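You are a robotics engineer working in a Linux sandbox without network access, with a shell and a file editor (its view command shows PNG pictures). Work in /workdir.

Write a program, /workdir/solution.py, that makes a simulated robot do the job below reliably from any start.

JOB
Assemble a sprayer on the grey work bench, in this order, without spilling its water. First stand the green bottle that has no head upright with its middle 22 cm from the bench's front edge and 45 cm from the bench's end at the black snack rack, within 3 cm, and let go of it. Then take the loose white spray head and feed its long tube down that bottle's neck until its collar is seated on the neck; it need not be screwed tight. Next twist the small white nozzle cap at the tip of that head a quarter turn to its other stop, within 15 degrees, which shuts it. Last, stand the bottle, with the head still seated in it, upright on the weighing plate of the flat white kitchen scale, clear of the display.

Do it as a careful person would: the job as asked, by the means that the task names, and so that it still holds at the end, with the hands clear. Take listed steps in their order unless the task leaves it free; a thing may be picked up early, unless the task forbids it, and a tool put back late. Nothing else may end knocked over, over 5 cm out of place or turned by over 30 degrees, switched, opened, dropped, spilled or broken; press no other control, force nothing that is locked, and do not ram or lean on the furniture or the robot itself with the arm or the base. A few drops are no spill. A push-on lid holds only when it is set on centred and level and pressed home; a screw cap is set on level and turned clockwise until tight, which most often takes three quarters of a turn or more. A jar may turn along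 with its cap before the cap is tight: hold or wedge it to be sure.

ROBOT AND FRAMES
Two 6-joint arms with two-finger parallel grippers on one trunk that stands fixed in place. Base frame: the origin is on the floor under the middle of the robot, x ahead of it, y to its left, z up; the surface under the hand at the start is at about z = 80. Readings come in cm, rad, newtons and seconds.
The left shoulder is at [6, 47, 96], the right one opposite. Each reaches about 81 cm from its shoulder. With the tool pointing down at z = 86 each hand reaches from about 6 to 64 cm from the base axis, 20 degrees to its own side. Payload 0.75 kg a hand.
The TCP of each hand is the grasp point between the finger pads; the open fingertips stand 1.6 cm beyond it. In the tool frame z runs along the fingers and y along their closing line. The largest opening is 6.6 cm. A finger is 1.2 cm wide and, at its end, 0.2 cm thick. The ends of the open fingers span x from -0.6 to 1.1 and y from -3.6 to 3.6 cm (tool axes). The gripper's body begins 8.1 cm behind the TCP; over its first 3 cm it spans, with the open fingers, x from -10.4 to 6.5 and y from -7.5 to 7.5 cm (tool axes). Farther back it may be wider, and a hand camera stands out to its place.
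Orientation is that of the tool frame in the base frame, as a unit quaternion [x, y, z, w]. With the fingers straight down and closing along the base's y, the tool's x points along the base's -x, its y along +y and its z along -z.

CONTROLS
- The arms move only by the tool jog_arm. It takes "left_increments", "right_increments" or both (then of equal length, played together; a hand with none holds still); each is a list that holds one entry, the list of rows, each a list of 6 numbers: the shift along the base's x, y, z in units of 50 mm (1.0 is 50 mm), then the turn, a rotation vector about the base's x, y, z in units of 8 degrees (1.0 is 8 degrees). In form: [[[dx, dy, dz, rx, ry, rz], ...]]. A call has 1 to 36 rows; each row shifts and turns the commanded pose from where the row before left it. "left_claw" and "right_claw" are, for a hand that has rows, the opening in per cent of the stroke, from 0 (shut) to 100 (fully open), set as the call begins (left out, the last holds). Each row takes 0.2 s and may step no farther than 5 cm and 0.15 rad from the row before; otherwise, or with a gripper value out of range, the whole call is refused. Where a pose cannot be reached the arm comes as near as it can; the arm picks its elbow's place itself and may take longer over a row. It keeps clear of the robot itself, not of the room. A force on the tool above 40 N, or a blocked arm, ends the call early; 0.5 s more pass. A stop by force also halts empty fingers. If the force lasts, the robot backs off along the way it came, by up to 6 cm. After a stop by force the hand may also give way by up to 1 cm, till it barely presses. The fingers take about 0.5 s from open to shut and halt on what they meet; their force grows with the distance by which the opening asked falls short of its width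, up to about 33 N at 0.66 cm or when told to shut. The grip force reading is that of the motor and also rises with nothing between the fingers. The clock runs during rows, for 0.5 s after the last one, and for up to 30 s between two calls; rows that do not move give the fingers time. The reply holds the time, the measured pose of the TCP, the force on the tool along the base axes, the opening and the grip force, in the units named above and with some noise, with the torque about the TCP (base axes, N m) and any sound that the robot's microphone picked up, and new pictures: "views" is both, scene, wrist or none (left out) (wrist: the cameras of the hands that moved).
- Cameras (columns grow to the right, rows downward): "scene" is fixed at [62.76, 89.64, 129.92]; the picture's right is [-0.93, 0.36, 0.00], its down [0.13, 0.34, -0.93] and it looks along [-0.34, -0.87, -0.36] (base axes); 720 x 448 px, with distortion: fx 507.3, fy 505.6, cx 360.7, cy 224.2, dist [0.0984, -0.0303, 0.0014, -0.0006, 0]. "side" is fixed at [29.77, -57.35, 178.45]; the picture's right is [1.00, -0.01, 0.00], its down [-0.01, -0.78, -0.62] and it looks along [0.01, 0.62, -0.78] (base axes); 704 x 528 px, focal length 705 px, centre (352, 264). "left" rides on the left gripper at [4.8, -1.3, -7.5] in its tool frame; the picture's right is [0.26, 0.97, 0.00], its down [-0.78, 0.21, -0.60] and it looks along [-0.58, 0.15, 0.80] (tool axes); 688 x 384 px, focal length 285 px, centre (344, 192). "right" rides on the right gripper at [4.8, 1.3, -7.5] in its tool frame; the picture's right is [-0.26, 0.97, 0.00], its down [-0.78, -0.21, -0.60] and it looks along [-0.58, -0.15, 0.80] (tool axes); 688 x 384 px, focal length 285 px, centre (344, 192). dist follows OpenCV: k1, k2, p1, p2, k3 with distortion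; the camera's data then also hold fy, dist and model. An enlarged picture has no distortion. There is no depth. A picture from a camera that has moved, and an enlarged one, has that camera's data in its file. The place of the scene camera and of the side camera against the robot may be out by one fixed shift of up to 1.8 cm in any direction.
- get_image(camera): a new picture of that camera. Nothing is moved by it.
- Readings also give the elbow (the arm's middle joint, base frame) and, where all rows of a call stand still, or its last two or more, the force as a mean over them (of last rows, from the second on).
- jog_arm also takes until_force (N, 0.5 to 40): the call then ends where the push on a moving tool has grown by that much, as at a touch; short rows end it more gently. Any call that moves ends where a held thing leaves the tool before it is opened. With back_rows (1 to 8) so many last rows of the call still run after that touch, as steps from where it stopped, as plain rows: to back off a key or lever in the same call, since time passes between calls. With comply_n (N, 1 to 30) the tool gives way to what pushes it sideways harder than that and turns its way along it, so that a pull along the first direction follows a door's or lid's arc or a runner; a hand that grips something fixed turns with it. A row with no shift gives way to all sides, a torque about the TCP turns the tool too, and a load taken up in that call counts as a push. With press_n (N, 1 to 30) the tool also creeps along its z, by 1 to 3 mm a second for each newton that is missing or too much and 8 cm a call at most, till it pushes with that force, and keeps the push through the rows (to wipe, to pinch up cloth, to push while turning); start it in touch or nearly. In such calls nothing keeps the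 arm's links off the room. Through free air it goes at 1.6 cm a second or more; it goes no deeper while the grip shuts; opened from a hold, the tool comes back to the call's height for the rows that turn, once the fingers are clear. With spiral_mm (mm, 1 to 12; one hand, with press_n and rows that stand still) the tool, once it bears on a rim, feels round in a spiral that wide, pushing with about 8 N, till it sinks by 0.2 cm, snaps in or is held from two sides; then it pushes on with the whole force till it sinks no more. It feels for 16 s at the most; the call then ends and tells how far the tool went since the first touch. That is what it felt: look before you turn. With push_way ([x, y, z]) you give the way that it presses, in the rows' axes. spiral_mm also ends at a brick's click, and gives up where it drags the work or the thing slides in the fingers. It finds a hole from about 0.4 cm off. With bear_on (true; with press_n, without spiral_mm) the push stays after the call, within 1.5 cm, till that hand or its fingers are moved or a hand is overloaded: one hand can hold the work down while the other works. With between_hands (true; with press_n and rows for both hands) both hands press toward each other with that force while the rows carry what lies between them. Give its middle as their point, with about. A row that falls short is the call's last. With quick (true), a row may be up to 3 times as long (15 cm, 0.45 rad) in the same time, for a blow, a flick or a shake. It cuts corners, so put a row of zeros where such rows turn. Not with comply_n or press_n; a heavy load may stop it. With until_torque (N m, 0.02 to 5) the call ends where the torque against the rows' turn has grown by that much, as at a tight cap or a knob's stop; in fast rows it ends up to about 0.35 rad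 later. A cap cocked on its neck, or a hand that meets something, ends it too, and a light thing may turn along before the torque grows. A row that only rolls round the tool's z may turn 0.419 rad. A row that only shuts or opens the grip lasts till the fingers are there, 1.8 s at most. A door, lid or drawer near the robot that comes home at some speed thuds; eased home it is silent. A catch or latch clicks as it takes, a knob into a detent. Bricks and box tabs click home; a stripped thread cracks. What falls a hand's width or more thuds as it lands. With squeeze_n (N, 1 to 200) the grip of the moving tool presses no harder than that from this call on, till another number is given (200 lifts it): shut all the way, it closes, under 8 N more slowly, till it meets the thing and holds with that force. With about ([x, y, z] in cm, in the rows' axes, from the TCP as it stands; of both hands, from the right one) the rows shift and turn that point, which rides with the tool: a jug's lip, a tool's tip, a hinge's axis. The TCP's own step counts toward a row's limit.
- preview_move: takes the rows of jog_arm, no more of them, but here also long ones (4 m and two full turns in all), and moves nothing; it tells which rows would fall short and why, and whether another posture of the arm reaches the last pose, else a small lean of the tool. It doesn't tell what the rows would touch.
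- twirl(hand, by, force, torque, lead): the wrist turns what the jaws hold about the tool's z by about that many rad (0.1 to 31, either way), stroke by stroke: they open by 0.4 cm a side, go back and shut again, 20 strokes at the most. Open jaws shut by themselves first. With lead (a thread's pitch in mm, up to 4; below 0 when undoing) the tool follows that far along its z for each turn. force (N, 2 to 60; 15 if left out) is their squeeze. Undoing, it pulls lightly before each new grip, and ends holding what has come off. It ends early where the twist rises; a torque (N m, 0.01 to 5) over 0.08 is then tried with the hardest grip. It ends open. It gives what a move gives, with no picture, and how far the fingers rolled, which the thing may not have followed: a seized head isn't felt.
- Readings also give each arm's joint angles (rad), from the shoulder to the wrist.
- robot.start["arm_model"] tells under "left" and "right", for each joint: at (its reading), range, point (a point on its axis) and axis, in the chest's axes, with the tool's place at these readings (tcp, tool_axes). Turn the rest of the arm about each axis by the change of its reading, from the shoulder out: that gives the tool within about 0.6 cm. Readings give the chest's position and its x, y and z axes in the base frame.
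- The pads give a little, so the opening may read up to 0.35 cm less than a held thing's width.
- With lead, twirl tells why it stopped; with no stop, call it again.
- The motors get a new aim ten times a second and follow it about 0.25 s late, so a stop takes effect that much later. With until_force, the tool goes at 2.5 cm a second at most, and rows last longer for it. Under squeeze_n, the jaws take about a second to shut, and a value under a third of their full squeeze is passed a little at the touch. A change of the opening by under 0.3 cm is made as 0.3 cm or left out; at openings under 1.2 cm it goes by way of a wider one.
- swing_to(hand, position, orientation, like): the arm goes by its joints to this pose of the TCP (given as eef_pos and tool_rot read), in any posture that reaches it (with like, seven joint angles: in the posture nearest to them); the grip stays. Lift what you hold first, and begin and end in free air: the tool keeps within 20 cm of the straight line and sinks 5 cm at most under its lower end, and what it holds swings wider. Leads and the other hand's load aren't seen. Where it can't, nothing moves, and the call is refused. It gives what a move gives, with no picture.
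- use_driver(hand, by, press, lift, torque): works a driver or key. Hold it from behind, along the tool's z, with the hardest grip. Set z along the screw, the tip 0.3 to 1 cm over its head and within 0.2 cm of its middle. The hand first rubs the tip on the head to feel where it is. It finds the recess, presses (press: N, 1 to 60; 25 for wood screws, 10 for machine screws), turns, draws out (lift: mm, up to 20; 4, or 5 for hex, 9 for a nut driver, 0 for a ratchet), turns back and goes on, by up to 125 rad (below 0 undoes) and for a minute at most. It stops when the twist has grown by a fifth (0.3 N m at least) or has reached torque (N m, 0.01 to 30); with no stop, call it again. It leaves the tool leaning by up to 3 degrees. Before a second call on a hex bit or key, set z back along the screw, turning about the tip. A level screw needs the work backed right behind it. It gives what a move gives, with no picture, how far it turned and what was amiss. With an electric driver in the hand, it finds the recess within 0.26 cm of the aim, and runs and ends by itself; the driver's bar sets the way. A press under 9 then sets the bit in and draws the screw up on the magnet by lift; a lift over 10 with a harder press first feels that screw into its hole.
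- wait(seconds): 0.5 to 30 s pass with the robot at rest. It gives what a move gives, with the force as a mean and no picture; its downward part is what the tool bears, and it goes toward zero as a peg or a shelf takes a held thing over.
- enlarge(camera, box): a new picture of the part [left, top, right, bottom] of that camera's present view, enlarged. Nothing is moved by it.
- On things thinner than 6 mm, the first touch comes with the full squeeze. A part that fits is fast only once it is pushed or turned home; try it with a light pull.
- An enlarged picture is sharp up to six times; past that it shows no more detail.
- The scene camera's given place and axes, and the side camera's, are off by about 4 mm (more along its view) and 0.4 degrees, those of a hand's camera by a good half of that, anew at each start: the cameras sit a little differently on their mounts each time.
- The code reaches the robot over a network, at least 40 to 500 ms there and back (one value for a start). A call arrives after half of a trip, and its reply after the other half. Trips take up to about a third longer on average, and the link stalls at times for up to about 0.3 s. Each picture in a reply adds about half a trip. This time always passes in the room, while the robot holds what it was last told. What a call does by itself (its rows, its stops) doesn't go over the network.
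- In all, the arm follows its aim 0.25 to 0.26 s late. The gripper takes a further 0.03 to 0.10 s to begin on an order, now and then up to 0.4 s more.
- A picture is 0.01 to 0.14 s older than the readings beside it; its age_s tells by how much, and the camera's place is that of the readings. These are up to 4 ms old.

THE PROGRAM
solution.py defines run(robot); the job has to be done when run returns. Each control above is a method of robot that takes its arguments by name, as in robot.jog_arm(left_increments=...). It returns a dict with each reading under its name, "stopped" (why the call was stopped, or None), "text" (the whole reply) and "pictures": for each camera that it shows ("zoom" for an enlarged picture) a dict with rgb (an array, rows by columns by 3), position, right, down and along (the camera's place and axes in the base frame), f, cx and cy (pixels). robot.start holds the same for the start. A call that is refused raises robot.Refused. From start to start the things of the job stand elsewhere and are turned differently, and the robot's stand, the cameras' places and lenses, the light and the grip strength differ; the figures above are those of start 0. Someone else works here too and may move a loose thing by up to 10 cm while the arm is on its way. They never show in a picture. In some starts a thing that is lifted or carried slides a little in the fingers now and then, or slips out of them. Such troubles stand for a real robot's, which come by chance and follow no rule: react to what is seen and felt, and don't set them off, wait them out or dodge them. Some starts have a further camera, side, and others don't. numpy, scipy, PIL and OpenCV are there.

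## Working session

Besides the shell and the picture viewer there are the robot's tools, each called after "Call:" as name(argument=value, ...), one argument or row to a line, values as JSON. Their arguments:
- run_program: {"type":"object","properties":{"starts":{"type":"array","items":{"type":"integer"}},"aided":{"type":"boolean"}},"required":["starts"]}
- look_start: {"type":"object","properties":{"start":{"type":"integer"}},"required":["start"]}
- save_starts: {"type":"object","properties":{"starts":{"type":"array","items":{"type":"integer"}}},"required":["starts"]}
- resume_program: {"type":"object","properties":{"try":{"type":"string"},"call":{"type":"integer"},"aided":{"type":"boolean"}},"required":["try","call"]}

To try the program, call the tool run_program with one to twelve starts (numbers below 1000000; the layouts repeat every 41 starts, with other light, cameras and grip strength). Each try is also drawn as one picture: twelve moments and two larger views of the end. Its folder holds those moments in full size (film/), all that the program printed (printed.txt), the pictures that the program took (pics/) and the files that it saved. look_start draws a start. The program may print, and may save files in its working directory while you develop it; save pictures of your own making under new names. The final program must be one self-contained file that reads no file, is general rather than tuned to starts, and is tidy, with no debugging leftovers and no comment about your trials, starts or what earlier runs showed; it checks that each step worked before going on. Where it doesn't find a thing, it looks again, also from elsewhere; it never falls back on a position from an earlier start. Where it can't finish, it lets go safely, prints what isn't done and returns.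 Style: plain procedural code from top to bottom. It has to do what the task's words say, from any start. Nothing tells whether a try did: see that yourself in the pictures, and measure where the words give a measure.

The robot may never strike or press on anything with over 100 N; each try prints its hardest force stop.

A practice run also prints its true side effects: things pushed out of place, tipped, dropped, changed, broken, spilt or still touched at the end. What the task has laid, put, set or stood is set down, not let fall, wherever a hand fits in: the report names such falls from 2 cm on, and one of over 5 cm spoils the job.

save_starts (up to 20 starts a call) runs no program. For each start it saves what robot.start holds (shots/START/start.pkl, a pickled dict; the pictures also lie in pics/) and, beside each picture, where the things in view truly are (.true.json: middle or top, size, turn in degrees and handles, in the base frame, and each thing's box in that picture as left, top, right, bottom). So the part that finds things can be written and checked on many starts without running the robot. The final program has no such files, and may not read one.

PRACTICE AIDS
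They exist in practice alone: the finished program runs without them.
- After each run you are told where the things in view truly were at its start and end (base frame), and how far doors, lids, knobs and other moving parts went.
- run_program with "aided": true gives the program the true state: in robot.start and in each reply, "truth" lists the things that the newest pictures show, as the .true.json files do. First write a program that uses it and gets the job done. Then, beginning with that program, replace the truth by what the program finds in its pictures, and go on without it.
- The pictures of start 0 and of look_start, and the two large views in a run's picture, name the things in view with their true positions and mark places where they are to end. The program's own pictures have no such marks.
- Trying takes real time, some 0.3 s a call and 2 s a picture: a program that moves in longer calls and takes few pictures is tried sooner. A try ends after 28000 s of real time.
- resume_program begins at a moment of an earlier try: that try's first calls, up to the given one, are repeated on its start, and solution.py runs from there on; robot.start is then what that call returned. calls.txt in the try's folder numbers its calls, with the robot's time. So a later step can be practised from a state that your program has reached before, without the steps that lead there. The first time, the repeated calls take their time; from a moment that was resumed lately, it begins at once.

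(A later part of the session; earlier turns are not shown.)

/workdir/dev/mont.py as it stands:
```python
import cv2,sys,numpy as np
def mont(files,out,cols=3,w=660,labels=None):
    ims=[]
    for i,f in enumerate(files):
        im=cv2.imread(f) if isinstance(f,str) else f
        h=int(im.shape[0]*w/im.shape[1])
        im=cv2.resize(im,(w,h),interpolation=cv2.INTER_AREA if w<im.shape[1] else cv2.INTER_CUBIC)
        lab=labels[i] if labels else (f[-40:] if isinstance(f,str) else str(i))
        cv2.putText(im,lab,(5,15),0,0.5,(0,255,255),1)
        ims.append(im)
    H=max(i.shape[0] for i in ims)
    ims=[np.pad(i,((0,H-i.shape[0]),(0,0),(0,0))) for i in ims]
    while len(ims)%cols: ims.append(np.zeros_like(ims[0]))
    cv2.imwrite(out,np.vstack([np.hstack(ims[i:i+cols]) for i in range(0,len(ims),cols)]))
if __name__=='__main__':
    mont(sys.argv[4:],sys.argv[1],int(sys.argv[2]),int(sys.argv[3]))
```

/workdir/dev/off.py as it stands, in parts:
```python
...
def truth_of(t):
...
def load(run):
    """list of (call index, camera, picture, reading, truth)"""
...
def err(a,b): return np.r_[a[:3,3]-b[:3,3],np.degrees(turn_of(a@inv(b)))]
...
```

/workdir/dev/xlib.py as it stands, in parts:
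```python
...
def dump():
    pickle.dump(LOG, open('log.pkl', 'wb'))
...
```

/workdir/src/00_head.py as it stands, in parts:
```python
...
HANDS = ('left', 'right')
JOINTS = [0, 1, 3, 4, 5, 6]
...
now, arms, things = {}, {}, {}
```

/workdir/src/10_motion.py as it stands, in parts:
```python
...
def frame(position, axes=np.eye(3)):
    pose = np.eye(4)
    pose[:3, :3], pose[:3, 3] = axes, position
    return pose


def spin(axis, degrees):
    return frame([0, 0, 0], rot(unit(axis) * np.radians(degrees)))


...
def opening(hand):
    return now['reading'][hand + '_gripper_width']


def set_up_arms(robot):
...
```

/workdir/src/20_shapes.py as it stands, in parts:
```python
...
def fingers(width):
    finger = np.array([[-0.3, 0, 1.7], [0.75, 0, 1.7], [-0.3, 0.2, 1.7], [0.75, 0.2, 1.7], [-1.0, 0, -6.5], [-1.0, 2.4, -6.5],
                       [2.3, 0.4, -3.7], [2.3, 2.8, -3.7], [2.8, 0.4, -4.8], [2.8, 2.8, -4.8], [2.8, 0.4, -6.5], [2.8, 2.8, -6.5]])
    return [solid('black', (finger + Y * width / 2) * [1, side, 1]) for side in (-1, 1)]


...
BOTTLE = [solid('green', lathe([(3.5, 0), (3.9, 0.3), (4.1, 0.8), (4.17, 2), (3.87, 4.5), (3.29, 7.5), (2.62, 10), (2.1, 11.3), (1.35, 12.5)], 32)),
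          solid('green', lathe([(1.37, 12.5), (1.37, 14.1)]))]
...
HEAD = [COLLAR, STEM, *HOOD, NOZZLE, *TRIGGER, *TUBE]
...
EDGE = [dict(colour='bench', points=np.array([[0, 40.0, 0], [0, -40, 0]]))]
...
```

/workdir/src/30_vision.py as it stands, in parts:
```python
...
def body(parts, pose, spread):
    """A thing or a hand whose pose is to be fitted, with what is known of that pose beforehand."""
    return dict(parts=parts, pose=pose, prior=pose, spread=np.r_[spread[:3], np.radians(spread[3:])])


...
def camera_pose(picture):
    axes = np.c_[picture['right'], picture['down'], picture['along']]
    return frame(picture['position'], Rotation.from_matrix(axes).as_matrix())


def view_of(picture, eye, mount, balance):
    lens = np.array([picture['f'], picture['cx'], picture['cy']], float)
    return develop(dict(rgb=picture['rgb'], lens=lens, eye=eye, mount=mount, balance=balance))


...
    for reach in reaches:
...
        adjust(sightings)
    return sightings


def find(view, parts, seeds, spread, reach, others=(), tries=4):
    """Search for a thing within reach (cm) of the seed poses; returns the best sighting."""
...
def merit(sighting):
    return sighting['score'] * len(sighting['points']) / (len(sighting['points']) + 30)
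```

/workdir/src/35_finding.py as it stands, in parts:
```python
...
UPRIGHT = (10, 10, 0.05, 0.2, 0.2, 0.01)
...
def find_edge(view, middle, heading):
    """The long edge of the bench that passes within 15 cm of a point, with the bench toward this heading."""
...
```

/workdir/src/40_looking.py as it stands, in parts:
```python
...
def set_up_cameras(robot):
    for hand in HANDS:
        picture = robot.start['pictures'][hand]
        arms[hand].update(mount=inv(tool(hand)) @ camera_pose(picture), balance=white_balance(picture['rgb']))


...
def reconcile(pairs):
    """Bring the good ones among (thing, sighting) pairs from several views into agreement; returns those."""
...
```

```bash
cd /workdir && cat > dev/t13.py <<'E'
exec(open('/workdir/dev/off.py').read()); exec(open('/workdir/src/40_looking.py').read())
out={}
TIGHT=(.05,.05,.05,.3,.3,.3)
for run in sys.argv[1:]:
    E=load(run); L=pickle.load(open(f'runs/{run}/log.pkl','rb'))
    class R: start=L[0][2]
    set_up_arms(R); set_up_cameras(R); rows=[]; seen=[]
    for e in E:
        h=e['cam']
        if h not in HANDS or e['zoom'] or e['i']==0: continue
        q=np.array(e['reading'][h+'_joint angles'])[JOINTS]
        if any(hh==h and abs(q-qq).max()<0.03 for hh,qq in seen): continue
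        tr=e['truth']; fresh=truth_of(L[e['i']][2].get('truth',[])); now['reading']=e['reading']
        T=camera_pose(e['pic'])@inv(arms[h]['mount'])
        v=view_of(e['pic'],body(fingers(opening(h)),T,(2.5,2.5,2.5,5,5,5)),arms[h]['mount'],arms[h]['balance'])
        pairs=[]
        for n,parts,sp in (('bottle',BOTTLE,UPRIGHT),('head',HEAD,(10,10,3,5,5,8))):
            if n in fresh:
                v['eye']['pose']=T
                s=find(v,parts,[fresh[n]@spin(X,a)@spin(Y,b) for a in (-5,0,5) for b in (-5,0,5)],sp,7,(),3); pairs.append((body(parts,fresh[n],TIGHT),s))
        if h=='left' and T[2,3]>112:
            v['eye']['pose']=T; pairs.append((body(EDGE,frame([tr['corner'][0],15,80]),(.05,10,.05,.1,.1,.1)),find_edge(v,[28,15,80],0)))
            pairs[-1][0]['prior'][1,3]=pairs[-1][0]['pose'][1,3]
        ss=reconcile(pairs); names=[('b' if s['thing']['parts'] is BOTTLE else 'h' if s['thing']['parts'] is HEAD else 'e') for s in ss]
        if 'h' not in names: continue
        ss=fit([v],[s['thing'] for s in ss],(.5,.3,.2,.2)); seen.append((h,q))
        rows.append((h,q,T,v['eye']['pose'],''.join(names),e['i'])); print(run,e['i'],h,''.join(names),q,err(v['eye']['pose'],T).round(1),np.round([merit(s) for s in ss],2),flush=True)
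    pickle.dump((rows,{h:arms[h] for h in HANDS}),open(f'/tmp/eyes_{run}.pkl','wb'))
E
(python3 dev/t13.py 015_start4 012_start3 > /tmp/a.txt & python3 dev/t13.py 015_start2 015_start22 > /tmp/b.txt; wait; cat /tmp/a.txt /tmp/b.txt | cut -c5-)
python3 - <<'E'
import pickle
L=pickle.load(open('/workdir/runs/015_start2/log.pkl','rb'))
t=L[40][2]['text']; print([l for l in t.split('\n') if 'reach' in l or 'joint' in l or 'left_eef' in l][:5])
E
```

```text
start4 3 left bhe [ 1.12 -0.47  1.67 -0.05  1.93  0.84] [ 1.2  0.2 -0.3  2.4 -5.1  0.2] [0.66 0.67 0.73]
start4 5 left bhe [ 1.36  0.24  0.9  -0.06  2.    1.07] [ 0.7 -0.1 -0.3  1.3 -5.1  0.7] [0.67 0.71 0.76]
start4 7 left bhe [-0.46 -0.51  1.69  0.06  1.97 -1.57] [-0.5  0.7 -0.2  5.   2.5  0.5] [0.65 0.58 0.52]
start4 14 left he [ 0.7  -0.7   1.75 -0.04  2.05  0.42] [ 1.5  0.3 -0.7  4.1 -3.1  1. ] [0.68 0.7 ]
start4 16 left bhe [ 1.29 -0.12  1.32 -0.05  1.94  1.01] [ 1.   0.2 -0.3  1.4 -5.3  0.2] [0.66 0.71 0.76]
start4 18 left bhe [-0.62 -0.42  1.59  0.06  1.97 -1.55] [-0.5  1.4 -0.5  4.   3.1  0.1] [0.64 0.58 0.  ]
start4 37 left h [ 0.58 -0.29  2.29  0.21  1.03  2.06] [ 0.2  0.4 -0.7  4.7 -3.1 -3.9] [0.63]
start4 39 left h [ 0.54 -0.13  2.33  0.32  0.87  2.  ] [-0.2  0.2 -0.7  5.  -2.5 -5.2] [0.65]
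start4 79 left bhe [ 1.28 -0.17  1.43 -0.06  1.9   0.99] [ 1.  -0.1 -0.5  2.2 -5.7 -0.1] [0.43 0.71 0.76]
start4 81 left bhe [-0.26 -0.56  1.72  0.06  1.98 -1.54] [-0.3  1.   0.5  6.1  1.   0.5] [0.59 0.56 0.66]
start4 83 left bhe [ 1.27 -0.2   1.44 -0.05  1.9   0.99] [ 1.3  0.  -0.6  2.1 -5.2  0. ] [0.43 0.71 0.76]
start4 92 left he [ 0.97 -0.59  1.7  -0.05  2.    0.68] [ 1.4  0.2 -0.5  3.4 -4.4  0.7] [0.67 0.72]
start4 94 left bhe [ 1.33  0.04  1.13 -0.06  1.97  1.05] [ 0.6 -0.4 -0.4  2.  -5.7  0.5] [0.5  0.71 0.76]
start4 96 left bhe [-0.54 -0.46  1.62  0.06  1.98 -1.56] [-0.7  0.9  0.8  5.5  2.6  0.5] [0.6  0.57 0.38]
start4 124 left h [ 0.57 -0.25  2.26  0.18  1.06  2.03] [ 0.3  0.5 -0.6  4.6 -3.2 -4.4] [0.64]
start3 3 left bhe [ 1.12 -0.47  1.67 -0.06  1.93  0.84] [-0.7  0.3 -0.8 -2.6  0.8 -1.4] [0.65 0.68 0.63]
start3 5 left bhe [ 1.36  0.23  0.92 -0.06  2.    1.08] [-0.6  0.6 -0.4 -2.4  1.6 -1.5] [0.63 0.71 0.7 ]
start3 7 left bhe [-0.46 -0.51  1.69  0.06  1.97 -1.57] [ 0.2  0.4 -0.5 -1.3 -2.3 -1.1] [0.61 0.63 0.68]
start3 26 left h [ 0.48 -0.13  2.14  0.2   1.07  1.92] [-0.2 -0.4 -0.3 -2.2 -1.1  0.7] [0.7]
start3 28 left h [ 0.53 -0.03  2.21  0.17  0.92  1.93] [-0.2 -0.3 -0.3 -2.2 -0.5  0.8] [0.69]
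start3 37 right bh [ 1.24  0.39  0.97 -0.35  1.51  0.62] [ 0.4 -0.4 -0.   2.7  4.4 -0.1] [0.56 0.56]
start3 39 right bh [ 0.53  0.39  0.98  0.35  1.51 -1.15] [ 0.3  0.7  0.8  3.5  2.1 -1.2] [0.55 0.58]
start3 55 right bh [ 1.14  0.53  1.1  -0.34  1.23  0.62] [ 0.1  0.1 -0.1  2.9  4.  -3.1] [0.57 0.48]
start3 57 right bh [ 0.63  0.52  1.08  0.33  1.24 -1.14] [ 0.2  0.5  0.7  3.6  2.5 -3. ] [0.54 0.48]
start2 3 left bhe [ 1.11 -0.47  1.67 -0.05  1.94  0.84] [ 0.3 -0.1 -0.4 -0.7 -2.4 -0.6] [0.63 0.54 0.64]
start2 5 left bhe [ 1.36  0.23  0.91 -0.06  1.99  1.07] [-0.1 -0.3 -0.5 -1.2 -2.3 -0.5] [0.6  0.67 0.69]
start2 36 left bh [ 1.64  0.14  2.32 -1.05  1.31 -0.69] [-0.1 -1.1  0.1 -0.3 -0.4 -3.5] [0.64 0.68]
start2 39 left bh [ 1.46  0.22  2.38 -1.16  1.19 -0.61] [-0.1 -1.2 -0.   0.1 -0.2 -3.6] [0.53 0.71]
start2 46 left bhe [ 1.29 -0.13  1.33 -0.05  1.94  1.  ] [ 0.  -0.4 -0.5 -0.9 -2.5 -0.5] [0.58 0.64 0.68]
start2 60 left bhe [ 1.28 -0.2   1.44 -0.06  1.89  0.99] [ 0.1 -0.4 -0.5 -0.9 -2.5 -0.7] [0.58 0.62 0.71]
start2 65 left bh [ 1.52  0.01  2.31 -0.95  1.19  2.25] [-0.1 -1.2 -0.1 -0.1 -1.1 -3.8] [0.58 0.63]
start2 68 left h [ 1.37  0.09  2.36 -1.02  1.07  2.32] [-0.2 -1.4 -0.  -0.4 -1.5 -3. ] [0.6]
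start2 82 left bhe [-0.27 -0.56  1.72  0.06  1.98 -1.54] [-0.2  0.6 -0.5  2.2 -0.3 -0.2] [0.59 0.64 0.62]
start2 85 left bh [ 0.44  0.12  1.97  0.3   1.06 -1.59] [-0.1 -0.  -0.6  1.3 -1.9 -2.3] [0.41 0.72]
start2 88 left h [ 0.44  0.21  2.03  0.4   0.92 -1.64] [-0.3 -0.1 -0.6  1.4 -2.3 -2. ] [0.66]
start2 104 right bh [ 1.13 -0.17  1.71 -0.27  1.2   0.37] [ 0.2 -0.3  0.4 -1.3  1.8  2. ] [0.51 0.38]
start2 106 right bh [ 0.26  0.39  1.27  0.66  1.4  -1.75] [-0.1 -0.5  0.5  2.2 -0.3  1.5] [0.49 0.33]
start2 118 left he [ 0.96 -0.59  1.7  -0.05  2.01  0.68] [-0.6 -0.6 -2.   0.  -4.5 -0.2] [0.64 0.64]
start2 120 left bhe [ 1.33  0.04  1.13 -0.06  1.97  1.05] [ 0.1 -0.3 -0.6 -1.2 -2.2 -0.4] [0.56 0.71 0.7 ]
start2 125 left h [ 0.42  0.13  1.96  0.33  1.09 -1.68] [-0.3 -0.2 -0.6  1.9 -2.2 -2.1] [0.72]
start2 128 left h [ 0.44  0.21  2.03  0.4   0.92 -1.68] [-0.3 -0.2 -0.6  2.  -2.3 -2.4] [0.66]
start22 33 left h [ 0.48  0.09  2.   -0.32  1.09 -1.28] [ 0.2  0.1 -0.7 -1.5 -0.7 -2.3] [0.67]
start22 36 left h [ 0.45  0.22  2.01 -0.35  1.01 -1.23] [ 0.1 -0.1 -0.7 -1.2 -0.7 -2.4] [0.64]
start22 45 right bh [ 1.25  0.26  1.42 -0.53  1.03  0.71] [ 1.   2.7  1.8 -3.4 -1.9 -0.4] [0.6  0.38]
start22 47 right bh [ 0.43  0.42  1.19  0.59  1.22 -1.38] [ 0.5  0.5 -1.4 -4.8 -3.2  3.5] [0.59 0.55]
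start22 212 left bhe [ 1.29 -0.12  1.32 -0.05  1.94  1.01] [ 0.6 -0.1 -0.4 -1.9  0.5 -1.9] [0.39 0.38 0.66]
start22 216 left bhe [ 1.27 -0.2   1.44 -0.05  1.9   0.99] [ 0.5 -0.  -0.5 -2.2  0.4 -2.1] [0.37 0.38 0.65]
start22 220 left bhe [ 0.96 -0.59  1.72 -0.05  2.01  0.68] [ 0.2 -0.7 -0.9 -1.1 -0.8 -1.7] [0.41 0.36 0.61]
start22 222 left bhe [ 1.33  0.05  1.12 -0.05  1.97  1.04] [ 0.5  0.1 -0.4 -2.1  0.6 -2.1] [0.39 0.39 0.67]
['left_eef_pos: [26.0, 23.95, 87.84]', 'left_joint angles: [1.447, 0.223, 0.0, 2.386, -1.171, 1.178, -0.6]', "left hand out of reach, approached as far as the arm can: row 1 (row 1: the arm would meet the robot's body; short by 1.0 cm and 0.0 rad)", 'right_joint angles: [0.424, -0.38, 0.0, 1.632, -0.002, 1.918, 0.077]', "left joints allow a turn about the tool's z of: [2.443, 0.0]"]
```

```bash
cd /workdir && ls && ls src dev runs && wc -l src/*.py && cat src/00_head.py src/10_motion.py
```

```text
dev
pics
runs
shots
solution.py
src
start0
dev:
a1.py
a2.py
a3.py
build.sh
c1.py
c2.py
c3.py
common.py
dbg.py
e1.py
e2.py
e3.py
e4.py
e5.py
e6.py
e7.py
fake.py
mont.py
off.py
state.py
state.txt
summ.py
t1.py
t10.py
t11.py
t12.py
t13.py
t2.py
t3.py
t4.py
t5.py
t6.py
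t7.py
t8.py
t9.py
tl.py
x1.py
xlib.py

runs:
004_start22
005_start0
005_start14
005_start18
005_start19
005_start2
005_start23
005_start24
005_start25
005_start33
005_start39
005_start4
005_start8
006_start3
007_start3
008_start3
009_start3
010_start3
011_start0
011_start2
011_start22
011_start8
012_start22
012_start3
013_start3
014_start3
015_start2
015_start22
015_start4

src:
00_head.py
10_motion.py
20_shapes.py
30_vision.py
35_finding.py
38_planning.py
40_looking.py
50_job.py
60_head.py
70_finish.py
90_run.py
   18 src/00_head.py
  259 src/10_motion.py
   68 src/20_shapes.py
  199 src/30_vision.py
   79 src/35_finding.py
   50 src/38_planning.py
  127 src/40_looking.py
   85 src/50_job.py
  217 src/60_head.py
  145 src/70_finish.py
   16 src/90_run.py
 1263 total
import cv2
import numpy as np
from numpy.linalg import inv, norm
from scipy.spatial import ConvexHull
from scipy.spatial.transform import Rotation

X, Y, Z = np.eye(3)
HANDS = ('left', 'right')
JOINTS = [0, 1, 3, 4, 5, 6]
WRISTS = ((0.0, 1.2), (0.0, -0.8), (1.5, 0.8), (-1.5, 0.8), (1.5, -0.8), (-1.5, -0.8))
# Command less reading (rad) of each joint after it has moved down (first row) or up (second row).
LAG = np.array([[-4.3, -35, -13, -2, -5, -5], [4.3, -2, 1.5, 2, 5, 5]]) / 1000
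LAG_SPREAD = np.array([3, 20, 8, 0, 0, 0]) / 1000
BENCH_TOP = 80.0

now, arms, things = {}, {}, {}


# ---------------------------------------------------------------- geometry

def unit(v):
    v = np.asarray(v, float)
    return v / np.linalg.norm(v, axis=-1, keepdims=True)


def rot(vector):
    return cv2.Rodrigues(np.asarray(vector, float))[0]


def turn_of(pose):
    return Rotation.from_matrix(pose[:3, :3]).as_rotvec()


def frame(position, axes=np.eye(3)):
    pose = np.eye(4)
    pose[:3, :3], pose[:3, 3] = axes, position
    return pose


def spin(axis, degrees):
    return frame([0, 0, 0], rot(unit(axis) * np.radians(degrees)))


def carry(pose, points):
    return np.asarray(points, float) @ pose[:3, :3].T + pose[:3, 3]


def blend(a, b, part):
    return frame(a[:3, 3] + part * (b[:3, 3] - a[:3, 3]), rot(part * turn_of(b @ inv(a))) @ a[:3, :3])


def gap(a, b):
    """Distance (cm) and angle (degrees) between two poses."""
    return norm(a[:3, 3] - b[:3, 3]), np.degrees(norm(turn_of(a @ inv(b))))


def bearing(v):
    return np.degrees(np.arctan2(v[1], v[0]))


def wrap(degrees):
    return (degrees + 180) % 360 - 180


def aim(point, heading, pitch, roll=0.0, back=0.0):
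    """Tool pose that points at a point from `back` cm away; at roll 0 the camera is on top."""
    return frame(point) @ spin(Z, heading) @ spin(Y, pitch + 90) @ spin(Z, 180 + roll) @ frame(-back * Z)


# ---------------------------------------------------------------- arms

def call(name, **arguments):
    reply = getattr(now['robot'], name)(**arguments)
    if 'left_eef_pos' in reply:
        now['reading'] = reply
    return reply


def tool(hand):
    reading = now['reading']
    return frame(reading[hand + '_eef_pos'], Rotation.from_quat(reading[hand + '_tool_rot']).as_matrix())


def joints(hand):
    return np.array(now['reading'][hand + '_joint angles'])[JOINTS]


def opening(hand):
    return now['reading'][hand + '_gripper_width']


def set_up_arms(robot):
    now.update(robot=robot, reading=robot.start)
    chest = frame(robot.start['chest position'], np.array(robot.start['chest axes']).T)
    for hand in HANDS:
        model = {key: np.array(value, float) for key, value in robot.start['arm_model'][hand].items()}
        arms[hand] = dict(
            at=model['at'][JOINTS], range=model['range'][JOINTS],
            point=carry(chest, model['point'][JOINTS]), axis=unit(model['axis'][JOINTS] @ chest[:3, :3].T),
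            tool=chest @ frame(model['tcp'], Rotation.from_matrix(model['tool_axes'].T).as_matrix()),
            command=tool(hand), lag=LAG.copy())


def forward(hand, angles):
    """Tool pose, joint places and joint axes at these joint angles."""
    arm = arms[hand]
    pose, places, axes = np.eye(4), [], []
    for point, axis, angle in zip(arm['point'], arm['axis'], angles - arm['at']):
        places.append(carry(pose, point))
        axes.append(pose[:3, :3] @ axis)
        turn = rot(axis * angle)
        pose = pose @ frame(point - turn @ point, turn)
    return pose @ arm['tool'], np.array(places), np.array(axes)


def inverse(hand, goal, angles):
    """Joint angles for a tool pose, found from a guess, and the miss that is left (cm)."""
    low, high = arms[hand]['range'].T
    for _ in range(25):
        pose, places, axes = forward(hand, angles)
        miss = np.r_[goal[:3, 3] - pose[:3, 3], 20 * turn_of(goal @ inv(pose))]
        if norm(miss) < 0.005:
            break
        slope = np.c_[np.cross(axes, pose[:3, 3] - places), 20 * axes].T
        step = np.linalg.solve(slope.T @ slope + (0.05 + 0.3 * norm(miss)) * np.eye(6), slope.T @ miss)
        angles = np.clip(angles + step / max(1, 1.5 * abs(step).max()), low, high)
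    return angles, norm(miss)


def strain(hand, angles):
    """How awkward a posture is: near a joint limit, at full stretch or with a straight wrist."""
    low, high = arms[hand]['range'].T
    places = forward(hand, angles)[1]
    near_limit = np.maximum(0, 0.3 - np.minimum(angles - low, high - angles)).sum() / 0.15
    stretched = max(0, norm(places[4] - places[1]) - 55.5) / 2
    straight = max(0, 0.45 - abs(angles[4])) / 0.15
    return near_limit ** 2 + stretched ** 2 + straight ** 2


def posture(hand, poses, guesses=None):
    """The easiest posture in which to pass through these poses: (cost, joint angles at the first)."""
    if guesses is None:
        arm = arms[hand]
        waist = np.radians(bearing(poses[0][:3, 3] - arm['point'][0])) * np.sign(arm['axis'][0][2])
        guesses = [np.array([waist, 0.2, 1.5, roll, bend, twist]) for roll, bend in WRISTS for twist in (-1.6, 1.6)]
    best, tried = (np.inf, None), []
    for guess in guesses:
        first, miss = inverse(hand, poses[0], guess)
        if miss > 0.1 or any(abs(first - other).max() < 0.1 for other in tried):
            continue
        tried.append(first)
        angles, cost = first, strain(hand, first)
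        for a, b in zip(poses, poses[1:]):
            count = int(max(gap(a, b)[0] / 5, gap(a, b)[1] / 15)) + 1
            for i in range(count):
                angles, miss = inverse(hand, blend(a, b, (i + 1) / count), angles)
                cost = max(cost, strain(hand, angles)) if miss < 0.1 else np.inf
                if cost == np.inf:
                    break
        cost += 0.05 * abs(first - joints(hand)).sum()
        if cost < best[0]:
            best = cost, first
    return best


def send(hand, commands, rest=1, **options):
    """Play a list of commanded poses as rows; returns why the arm stopped, if it did."""
    arm = arms[hand]
    rows = []
    for command in commands:
        shift, turn = command[:3, 3] - arm['command'][:3, 3], turn_of(command @ inv(arm['command']))
        count = int(max(norm(shift) / 4.5, norm(turn) / 0.14)) + 1
        rows += [list(np.r_[shift / 5, turn / np.radians(8)] / count)] * count
        arm['command'] = command
    rows += [[0.0] * 6] * rest
    for i in range(0, len(rows), 36):
        reply = call('jog_arm', **{hand + '_increments': [rows[i:i + 36]]}, **options)
        stopped = reply['stopped'] or next((key for key in reply if 'out of reach' in key), None)
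        if stopped:
            note('stopped', hand, stopped)  # dev
            arm['command'] = tool(hand)
            return stopped
    return None


def glide(hand, goals, pace=2.0, turn_pace=6.0, free=True):
    """Go straight through the goals, each joint led by the lag that its friction causes."""
    arm = arms[hand]
    pose = tool(hand)
    angles = began = inverse(hand, pose, joints(hand))[0]
    lead = inverse(hand, arm['command'], angles)[0] - angles
    lead[3:] = np.clip(lead[3:], -0.01, 0.01)
    way, driven, commands = np.zeros(6, int), np.zeros(6, bool), []
    for goal in goals:
        count = int(max(gap(pose, goal)[0] / pace, gap(pose, goal)[1] / turn_pace)) + 1
        for i in range(count):
            between = blend(pose, goal, (i + 1) / count)
            ahead = inverse(hand, between, angles)[0]
            moving = abs(ahead - began) > 0.0012
            way[moving], driven[moving] = (ahead > began)[moving], True
            lead[moving] = arm['lag'][way, range(6)][moving]
            angles, began = ahead, np.where(moving, ahead, began)
            commands.append(forward(hand, angles + lead)[0] @ inv(forward(hand, angles)[0]) @ between)
        pose = goal
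    stopped = send(hand, commands)
    if free and not stopped:
        seen = np.clip(angles + lead - inverse(hand, tool(hand), angles)[0], LAG[0] - LAG_SPREAD, LAG[1] + LAG_SPREAD)
        for j in np.flatnonzero(driven[:3]):
            arm['lag'][way[j], j] = np.clip(seen[j], *(LAG[way[j], j] + LAG_SPREAD[j] * np.array([-1, 1])))
    return stopped


def nudge(hand, steps):
    """Turn single joints by small steps (rad). The others are eased to the middle of their friction, so that they stay."""
    arm = arms[hand]
    angles = inverse(hand, tool(hand), joints(hand))[0]
    lead = inverse(hand, arm['command'], angles)[0] - angles
    low, high = arm['lag']
    lead = np.where(steps > 0, np.maximum(lead, high), np.where(steps < 0, np.minimum(lead, low), (low + high) / 2))
    parts = np.linspace(0, 1, int(abs(steps).max() / 0.006) + 2)
    return send(hand, [forward(hand, angles + lead + part * steps)[0] for part in parts])


def levers(hand, point):
    """How far (cm) a point that rides with the tool moves for a radian of the waist, the shoulder and the elbow."""
    _, places, axes = forward(hand, joints(hand))
    return np.cross(axes, point - places)[:3].T


def rise(hand, height):
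    """Go up or down a little by the shoulder alone, which keeps the tool's place over the bench."""
    return nudge(hand, np.eye(6)[1] * height / levers(hand, tool(hand)[:3, 3])[2, 1])


def creep(hand, offset, place, within):
    """Bring a point of the tool to a place in small steps; `within` is the miss (cm) allowed for each of the first three joints."""
    for _ in range(8):
        point = carry(tool(hand), offset)
        lever = levers(hand, point)
        steps = np.linalg.solve(lever, place - point)
        steps[abs(steps) * norm(lever, axis=0) < within] = 0
        note('creep', place - point, steps * 1000)  # dev
        stopped = steps.any() and nudge(hand, np.r_[steps, 0, 0, 0])
        if stopped or not steps.any():
            return stopped


def move(hand, goal, within=0.2, **options):
    """Go straight to a pose and correct until the reading is close enough to it."""
    return glide(hand, [goal], **options) or creep(hand, np.zeros(3), goal[:3, 3], (within, max(within, 0.2), within))


def swing(hand, goal, angles=None):
    """Go to a pose by the joints, through free air; returns whether the arm got there."""
    if angles is None:
        angles = posture(hand, [goal])[1]
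    if angles is None:
        return False
    start = joints(hand)
    if abs(angles - start).max() < 0.1:
        return not glide(hand, [goal])
    try:
        reply = call('swing_to', hand=hand, position=list(goal[:3, 3]),
                     orientation=list(Rotation.from_matrix(goal[:3, :3]).as_quat()), like=list(np.insert(angles, 2, 0.0)))
        arms[hand]['command'] = tool(hand) if reply['stopped'] else goal
    except now['robot'].Refused:
        note('swing refused', hand, start, angles, sys.exc_info()[1])  # dev
        if start[4] * angles[4] > 0:
            level = min(goal[2, 3], tool(hand)[2, 3])
            glide(hand, [raised(forward(hand, start + part * (angles - start))[0], level) for part in np.linspace(0.1, 1, 10)], 3, 7.5)
    return gap(tool(hand), goal)[0] < 4


def grip(hand, width, squeeze=200):
    """Set the opening (cm); at 0 the fingers close on what is between them with that squeeze."""
    send(hand, [], rest=6 if width == 0 else 3, squeeze_n=squeeze, **{hand + '_claw': min(100.0, width / 6.6 * 100)})
    return opening(hand)
```

```bash
cd /workdir && cat src/20_shapes.py src/30_vision.py
```

```text
# ---------------------------------------------------------------- shapes of the things (cm)

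def lathe(profile, sides=24):
    """Points of a round body about z, from (radius, height) pairs."""
    angles = np.arange(sides) * 2 * np.pi / sides
    return np.array([[r * np.cos(a), r * np.sin(a), z] for r, z in profile for a in angles])


def slab(side, half_width):
    """Points of a flat body, from its (x, z) side view."""
    return np.array([[x, y, z] for x, z in side for y in (-half_width, half_width)])


def rod(start, end, radius):
    ring = lathe([(radius, 0)], 8)
    return np.r_[ring + start, ring + end]


def plate(middle, half_x, half_y, corner, heights):
    ring = lathe([(corner, z) for z in heights], 16)
    return np.vstack([ring + [middle + x * (half_x - corner), y * (half_y - corner), 0] for x in (-1, 1) for y in (-1, 1)])


def solid(colour, points):
    hull = ConvexHull(points)
    return dict(colour=colour, points=points[hull.vertices], planes=np.unique(hull.equations.round(3), axis=0))


def fingers(width):
    finger = np.array([[-0.3, 0, 1.7], [0.75, 0, 1.7], [-0.3, 0.2, 1.7], [0.75, 0.2, 1.7], [-1.0, 0, -6.5], [-1.0, 2.4, -6.5],
                       [2.3, 0.4, -3.7], [2.3, 2.8, -3.7], [2.8, 0.4, -4.8], [2.8, 2.8, -4.8], [2.8, 0.4, -6.5], [2.8, 2.8, -6.5]])
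    return [solid('black', (finger + Y * width / 2) * [1, side, 1]) for side in (-1, 1)]


# The bottle's origin is the middle of its foot.
BOTTLE = [solid('green', lathe([(3.5, 0), (3.9, 0.3), (4.1, 0.8), (4.17, 2), (3.87, 4.5), (3.29, 7.5), (2.62, 10), (2.1, 11.3), (1.35, 12.5)], 32)),
          solid('green', lathe([(1.37, 12.5), (1.37, 14.1)]))]
# The head's origin is the middle of the collar's mouth; z is up when it is seated and x points to the nozzle.
COLLAR = solid('mint', lathe([(1.7, 0), (1.7, 1.4)]))
STEM = solid('white', lathe([(1.35, 1.4), (1.0, 2.7)], 16))
HOOD = [solid('white', slab([(5.15, 3.95), (5.1, 6.27), (2.1, 6.77), (-1.4, 6.5), (-2.1, 6.17), (-3.6, 4.92), (-3.65, 4.1), (-2.5, 3.8)], 1.22)),
        solid('white', slab([(-2.45, 3.85), (-1.5, 2.6), (1.83, 2.74), (3.4, 3.9)], 1.22))]
NOZZLE = solid('grey', carry(frame([0, 0, 5.3]) @ spin(Y, 90), lathe([(0.78, 5.15), (0.69, 6.55), (0.44, 6.95)], 16)))
TRIGGER = [solid('white', slab([(3.72, 3.9), (5.2, 3.95), (5.35, 1.45), (3.8, 1.9)], 0.54)),
           solid('white', slab([(5.35, 1.45), (3.8, 1.9), (6.73, -1.39), (6.52, -1.53)], 0.54))]
TUBE_LINE = np.array([[0, 0, 0], [0, 0, -4], [0.26, 0, -8.5], [0.83, 0, -12.15]])
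TUBE = [solid('white', rod(a, b, 0.2)) for a, b in zip(TUBE_LINE, TUBE_LINE[1:])]
HEAD = [COLLAR, STEM, *HOOD, NOZZLE, *TRIGGER, *TUBE]
# The height of the collar's mouth over the bottle's foot when it is seated; the whole sprayer keeps the head's origin.
SEAT = 13.4
SPRAYER = HEAD[:-len(TUBE)] + [solid('green', part['points'] - SEAT * Z) for part in BOTTLE]
# The scale's origin is on the bench under the middle of its weighing plate; the display lies toward -x.
PLATE = 1.8
SCALE = [solid('white', plate(-1.8, 11, 8.5, 1.5, (1.2, PLATE))),
         solid('display', plate(-10.3, 1.3, 2.9, 0.05, (PLATE, PLATE + 0.02)))]
# An edge of the bench top runs along y, with the bench toward +x.
EDGE = [dict(colour='bench', points=np.array([[0, 40.0, 0], [0, -40, 0]]))]


def block(x, y, z):
    return solid('black', np.array([[a, b, c] for a in x for b in y for c in z], float))


GRIPPER = [block((-2.7, 2.7), (-7.5, 7.5), (-13, -8)), block((-10.4, 6.5), (-2.7, 2.7), (-13, -7.5)), block((-4.5, 4.5), (-4.5, 4.5), (-26, -8))]
# The bench, the snack rack beyond its end and the shelf at its back, from the front corner at that end.
FURNITURE = [block((-60, 90), (-150, 0), (-80, 0)), block((18, 120), (1, 60), (-80, 120)), block((56, 90), (-150, 0), (0, 80))]


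# ---------------------------------------------------------------- seeing

# How much an edge counts for each colour where the inside is brighter, greener, darker or less green than the outside.
CONTRAST = dict(white=(1, 0, 0.5, 0.6), grey=(0.9, 0, 0.9, 0.6), green=(0, 1, 0.4, 0),
                mint=(0.8, 1, 0.3, 0), display=(0, 1, 1, 0), bench=(1, 0, 0, 0))
# How far (cm and degrees) a hand may truly be from its reading, and a standing thing from where it was thought to be.
HAND_SPREAD = (0.5, 0.5, 0.5, 2.5, 2.5, 2.5)
STANDING = (10, 10, 0.05, 0.2, 0.2, 20)


def body(parts, pose, spread):
    """A thing or a hand whose pose is to be fitted, with what is known of that pose beforehand."""
    return dict(parts=parts, pose=pose, prior=pose, spread=np.r_[spread[:3], np.radians(spread[3:])])


def develop(view, shrink=1.0):
    """Add to a view its brightness and greenness, and their slopes in units of the picture's noise."""
    rgb = cv2.resize(view['rgb'].astype(np.float32), None, fx=shrink, fy=shrink, interpolation=cv2.INTER_AREA)
    red, green, blue = np.moveaxis(np.log(cv2.GaussianBlur(rgb * view['balance'], (0, 0), 1.0) + 20), -1, 0)
    shades = np.dstack([(red + green + blue) / 3, cv2.GaussianBlur(green - red - np.maximum(0, blue - green), (0, 0), 1.2)])
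    slopes = np.stack([cv2.Sobel(shades, -1, 1, 0), cv2.Sobel(shades, -1, 0, 1)], -1) / 8
    slopes /= (3 * np.median(norm(slopes[::3, ::3], axis=-1), axis=(0, 1)) + (0.004, 0.002))[:, None]
    return dict(view, shades=shades, slopes=slopes.astype(np.float32), lens=view['lens'] * shrink)


def camera_pose(picture):
    axes = np.c_[picture['right'], picture['down'], picture['along']]
    return frame(picture['position'], Rotation.from_matrix(axes).as_matrix())


def view_of(picture, eye, mount, balance):
    lens = np.array([picture['f'], picture['cx'], picture['cy']], float)
    return develop(dict(rgb=picture['rgb'], lens=lens, eye=eye, mount=mount, balance=balance))


def white_balance(rgb):
    pixels = rgb[::4, ::4].reshape(-1, 3).astype(np.float32) + 1
    pixels = pixels[pixels[:, 1] > np.median(pixels[:, 1])]
    return np.median(pixels[:, [1]] / pixels, axis=0)


def camera_of(view):
    return view['eye']['pose'] @ view['mount']


def project(view, points):
    """Pixels and depths of points in the base frame."""
    local = carry(inv(camera_of(view)), points)
    depth = np.maximum(local[..., 2], 0.1)
    return view['lens'][0] * local[..., :2] / depth[..., None] + view['lens'][1:] - 0.5, depth


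def point_at(view, pixel, height):
    """The point at this height that a pixel shows."""
    camera = camera_of(view)
    ray = camera[:3, :3] @ np.r_[(np.asarray(pixel) + 0.5 - view['lens'][1:]) / view['lens'][0], 1]
    return camera[:3, 3] + ray * (height - camera[2, 3]) / min(ray[2], -0.01)


def entry(part, origin, points, margin):
    """How far along the rays from origin to points they enter a solid (1 is at the point; inf if they miss it)."""
    normals, offsets = part['planes'][:, :3], part['planes'][:, 3] - margin
    rate = (points - origin) @ normals.T + 1e-9
    cross = -(normals @ origin + offsets) / rate
    first, last = np.where(rate < 0, cross, 0).max(1), np.where(rate > 0, cross, np.inf).min(1)
    return np.where(first < last, first, np.inf)


def outline(view, thing, others=(), spacing=0.3):
    """Visible points on a thing's outline in its own frame, their outward normals in the picture and their colours."""
    points, normals, owners = [], [], []
    for i, part in enumerate(thing['parts']):
        corners = part['points']
        pixels = project(view, carry(thing['pose'], corners))[0]
        if 'planes' in part:
            order = cv2.convexHull(pixels.astype(np.float32), clockwise=True, returnPoints=False)[:, 0]
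            corners, pixels = corners[np.r_[order, order[0]]], pixels[np.r_[order, order[0]]]
        sides = np.diff(pixels, axis=0)
        depth = project(view, carry(thing['pose'], corners.mean(0)))[1]
        way = np.r_[0, np.cumsum(norm(sides, axis=1) + 1e-6)] * depth / view['lens'][0]
        marks = np.arange(spacing / 2, way[-1], max(spacing, way[-1] / 150))
        points.append(np.column_stack([np.interp(marks, way, column) for column in corners.T]))
        normals.append(unit(sides[np.searchsorted(way, marks) - 1, ::-1] * [-1, 1] + 1e-9))
        owners.append(np.full(len(marks), i))
    points, normals, owners = np.vstack(points), np.vstack(normals), np.concatenate(owners)
    colours = np.array([part['colour'] for part in thing['parts']])[owners]
    pixels = project(view, carry(thing['pose'], points))[0]
    seen = ((pixels > 2) & (pixels < np.array(view['shades'].shape[1::-1]) - 3)).all(1)
    for other in (thing, view['eye'], *others):
        origin = carry(inv(other['pose']), camera_of(view)[:3, 3])
        local = carry(inv(other['pose']) @ thing['pose'], points)
        for i, part in enumerate(other['parts']):
            if 'planes' in part and other is thing:
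                blends_in = np.where(colours == part['colour'], 1e9, 0.999)
                seen &= (owners == i) | (entry(part, origin, local, 0.0) > blends_in)
            elif 'planes' in part:
                seen &= entry(part, origin, local, 0.15) > 1
    return points[seen], normals[seen], colours[seen]


def strength(slopes, normals, contrast):
    """How well (0 to 1) the slopes show an edge with this outward normal, and the edge's steepness."""
    inward = -(slopes * normals[..., None, :]).sum(-1)
    sure = (inward / np.sqrt((slopes ** 2).sum(-1) + 1)) ** 3
    votes = np.concatenate([sure, -sure], -1) * contrast
    return votes.max(-1), (np.maximum(0, np.concatenate([inward, -inward], -1)) * contrast).sum(-1)


def match(view, thing, reach, others=()):
    """Pair the outline with the edges that lie within reach (cm) of it."""
    points, normals, colours = outline(view, thing, others)
    sighting = dict(view=view, thing=thing, points=points, normals=normals, pixels=normals, weights=np.zeros(len(points)), score=0.0)
    if len(points) < 12:
        return sighting
    pixels, depth = project(view, carry(thing['pose'], points))
    size = view['lens'][0] / np.median(depth)
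    span = int(max(2, reach * size)) + 1
    steps = np.arange(-span, span + 1)
    grid = (pixels[:, None] + steps[:, None] * normals[:, None]).astype(np.float32)
    slopes = cv2.remap(view['slopes'].reshape(*view['shades'].shape[:2], 4), grid, None, cv2.INTER_LINEAR)
    sure, steep = strength(slopes.reshape(len(points), -1, 2, 2), normals[:, None], np.array([CONTRAST[c] for c in colours])[:, None])
    before, peak, after = steep[:, :-2], steep[:, 1:-1], steep[:, 2:]
    sure = sure[:, 1:-1] * (peak > before) * (peak >= after) * (peak / (steep.max(1, keepdims=True) + 1e-6)) ** 0.3
    pick = np.arange(len(points)), (sure * (1 - 0.6 * (steps[1:-1] / span) ** 2)).argmax(1)
    offset = steps[1:-1][pick[1]] + np.clip((after - before) / (2 * (2 * peak - before - after) + 1e-6), -0.5, 0.5)[pick]
    noise = np.hypot(0.5, 0.06 * size)
    return dict(sighting, pixels=pixels + offset[:, None] * normals, weights=sure[pick], noise=noise, reach=span / 3,
                score=float(np.mean(sure[pick] / (1 + (offset / (2.5 * noise)) ** 4))))


def adjust(sightings, rounds=2):
    """Move the things and the hands' cameras so that the outlines lie on their edges."""
    sightings = [s for s in sightings if s['weights'].sum() > 0]
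    bodies = list({id(b): b for s in sightings for b in (s['thing'], s['view']['eye'])}.values())
    slot = {id(b): slice(6 * i, 6 * i + 6) for i, b in enumerate(bodies)}
    for _ in range(rounds if bodies else 0):
        firmness = np.concatenate([b['spread'] for b in bodies]) ** -2.0
        matrix = np.diag(firmness)
        pull = firmness * np.concatenate([np.r_[b['prior'][:3, 3] - b['pose'][:3, 3], turn_of(b['prior'] @ inv(b['pose']))] for b in bodies])
        for s in sightings:
            view, normals = s['view'], s['normals']
            points = carry(s['thing']['pose'], s['points'])
            pixels, depth = project(view, points)
            miss = ((s['pixels'] - pixels) * normals).sum(1)
            way = np.c_[view['lens'][0] * normals, -((pixels - view['lens'][1:]) * normals).sum(1)] / depth[:, None] @ camera_of(view)[:3, :3].T
            rows = np.zeros((len(points), len(pull)))
            for b, sign in ((s['thing'], 1), (view['eye'], -1)):
                rows[:, slot[id(b)]] = sign * np.c_[way, np.cross(points - b['pose'][:3, 3], way)]
            tolerance = max(1.5 * s['noise'], s['reach'], 1.5 * np.median(abs(miss)))
            weights = s['weights'] / (1 + (miss / tolerance) ** 2) ** 2 * min(1, 60 / len(points)) / (tolerance / 1.5) ** 2
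            matrix += rows.T @ (rows * weights[:, None])
            pull += rows.T @ (weights * miss)
        for b, step in zip(bodies, np.linalg.solve(matrix, pull).reshape(-1, 6)):
            b['pose'] = frame(b['pose'][:3, 3] + step[:3], rot(step[3:]) @ b['pose'][:3, :3])


def fit(views, bodies, reaches=(0.8, 0.6, 0.4, 0.3, 0.2, 0.2), others=()):
    """Fit the bodies to all the views together; returns what was sighted of each in each."""
    for reach in reaches:
        sightings = [match(view, thing, reach, [b for b in (*bodies, *others) if b is not thing]) for view in views for thing in bodies]
        adjust(sightings)
    return sightings


def find(view, parts, seeds, spread, reach, others=(), tries=4):
    """Search for a thing within reach (cm) of the seed poses; returns the best sighting."""
    eye, nothing = view['eye'], dict(score=0.0, points=[])
    if not seeds:
        return nothing
    size = view['lens'][0] / np.median(project(view, np.array(seeds)[:, :3, 3])[1])
    coarse = develop(view, min(1, 7 / size)) if size > 8 else view
    span = int(reach * min(size, 7)) + 2
    ways = np.array([[np.cos(a), np.sin(a)] for a in np.arange(16) * np.pi / 8], np.float32)
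    maps = {}
    for colour in {part['colour'] for part in parts}:
        layers = np.array([cv2.dilate(strength(coarse['slopes'], way, np.float32(CONTRAST[colour]))[0], np.ones((5, 5))) for way in ways])
        maps[colour] = np.pad(layers - 0.7 * layers.mean(0), ((0, 0), (span, span), (span, span)))
    found = []
    for seed in seeds:
        points, normals, colours = outline(coarse, body(parts, seed, spread), others, 0.6)
        pixels, depth = project(coarse, carry(seed, points))
        if len(points) > 10:
            votes = sum(maps[colour][k, v:v + 2 * span + 1, u:u + 2 * span + 1]
                        for (u, v), k, colour in zip(pixels.round().astype(int), (normals @ ways.T).argmax(1), colours))
            votes = cv2.GaussianBlur(votes, (0, 0), 1.5) / (len(points) + 15)
            shift = (np.array(np.unravel_index(votes.argmax(), votes.shape))[::-1] - span) * np.median(depth) / coarse['lens'][0]
            found.append((votes.max(), seed, frame(camera_of(view)[:3, :2] @ shift) @ seed))
    best, began = (nothing, eye['pose']), eye['pose']
    for _, seed, pose in sorted(found, key=lambda entry: -entry[0])[:tries]:
        thing, eye['pose'] = dict(body(parts, seed, spread), pose=pose), began
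        best = max(best, (fit([view], [thing], others=others)[0], eye['pose']), key=lambda entry: merit(entry[0]))
    eye['pose'] = best[1]
    return best[0]


def merit(sighting):
    return sighting['score'] * len(sighting['points']) / (len(sighting['points']) + 30)
```

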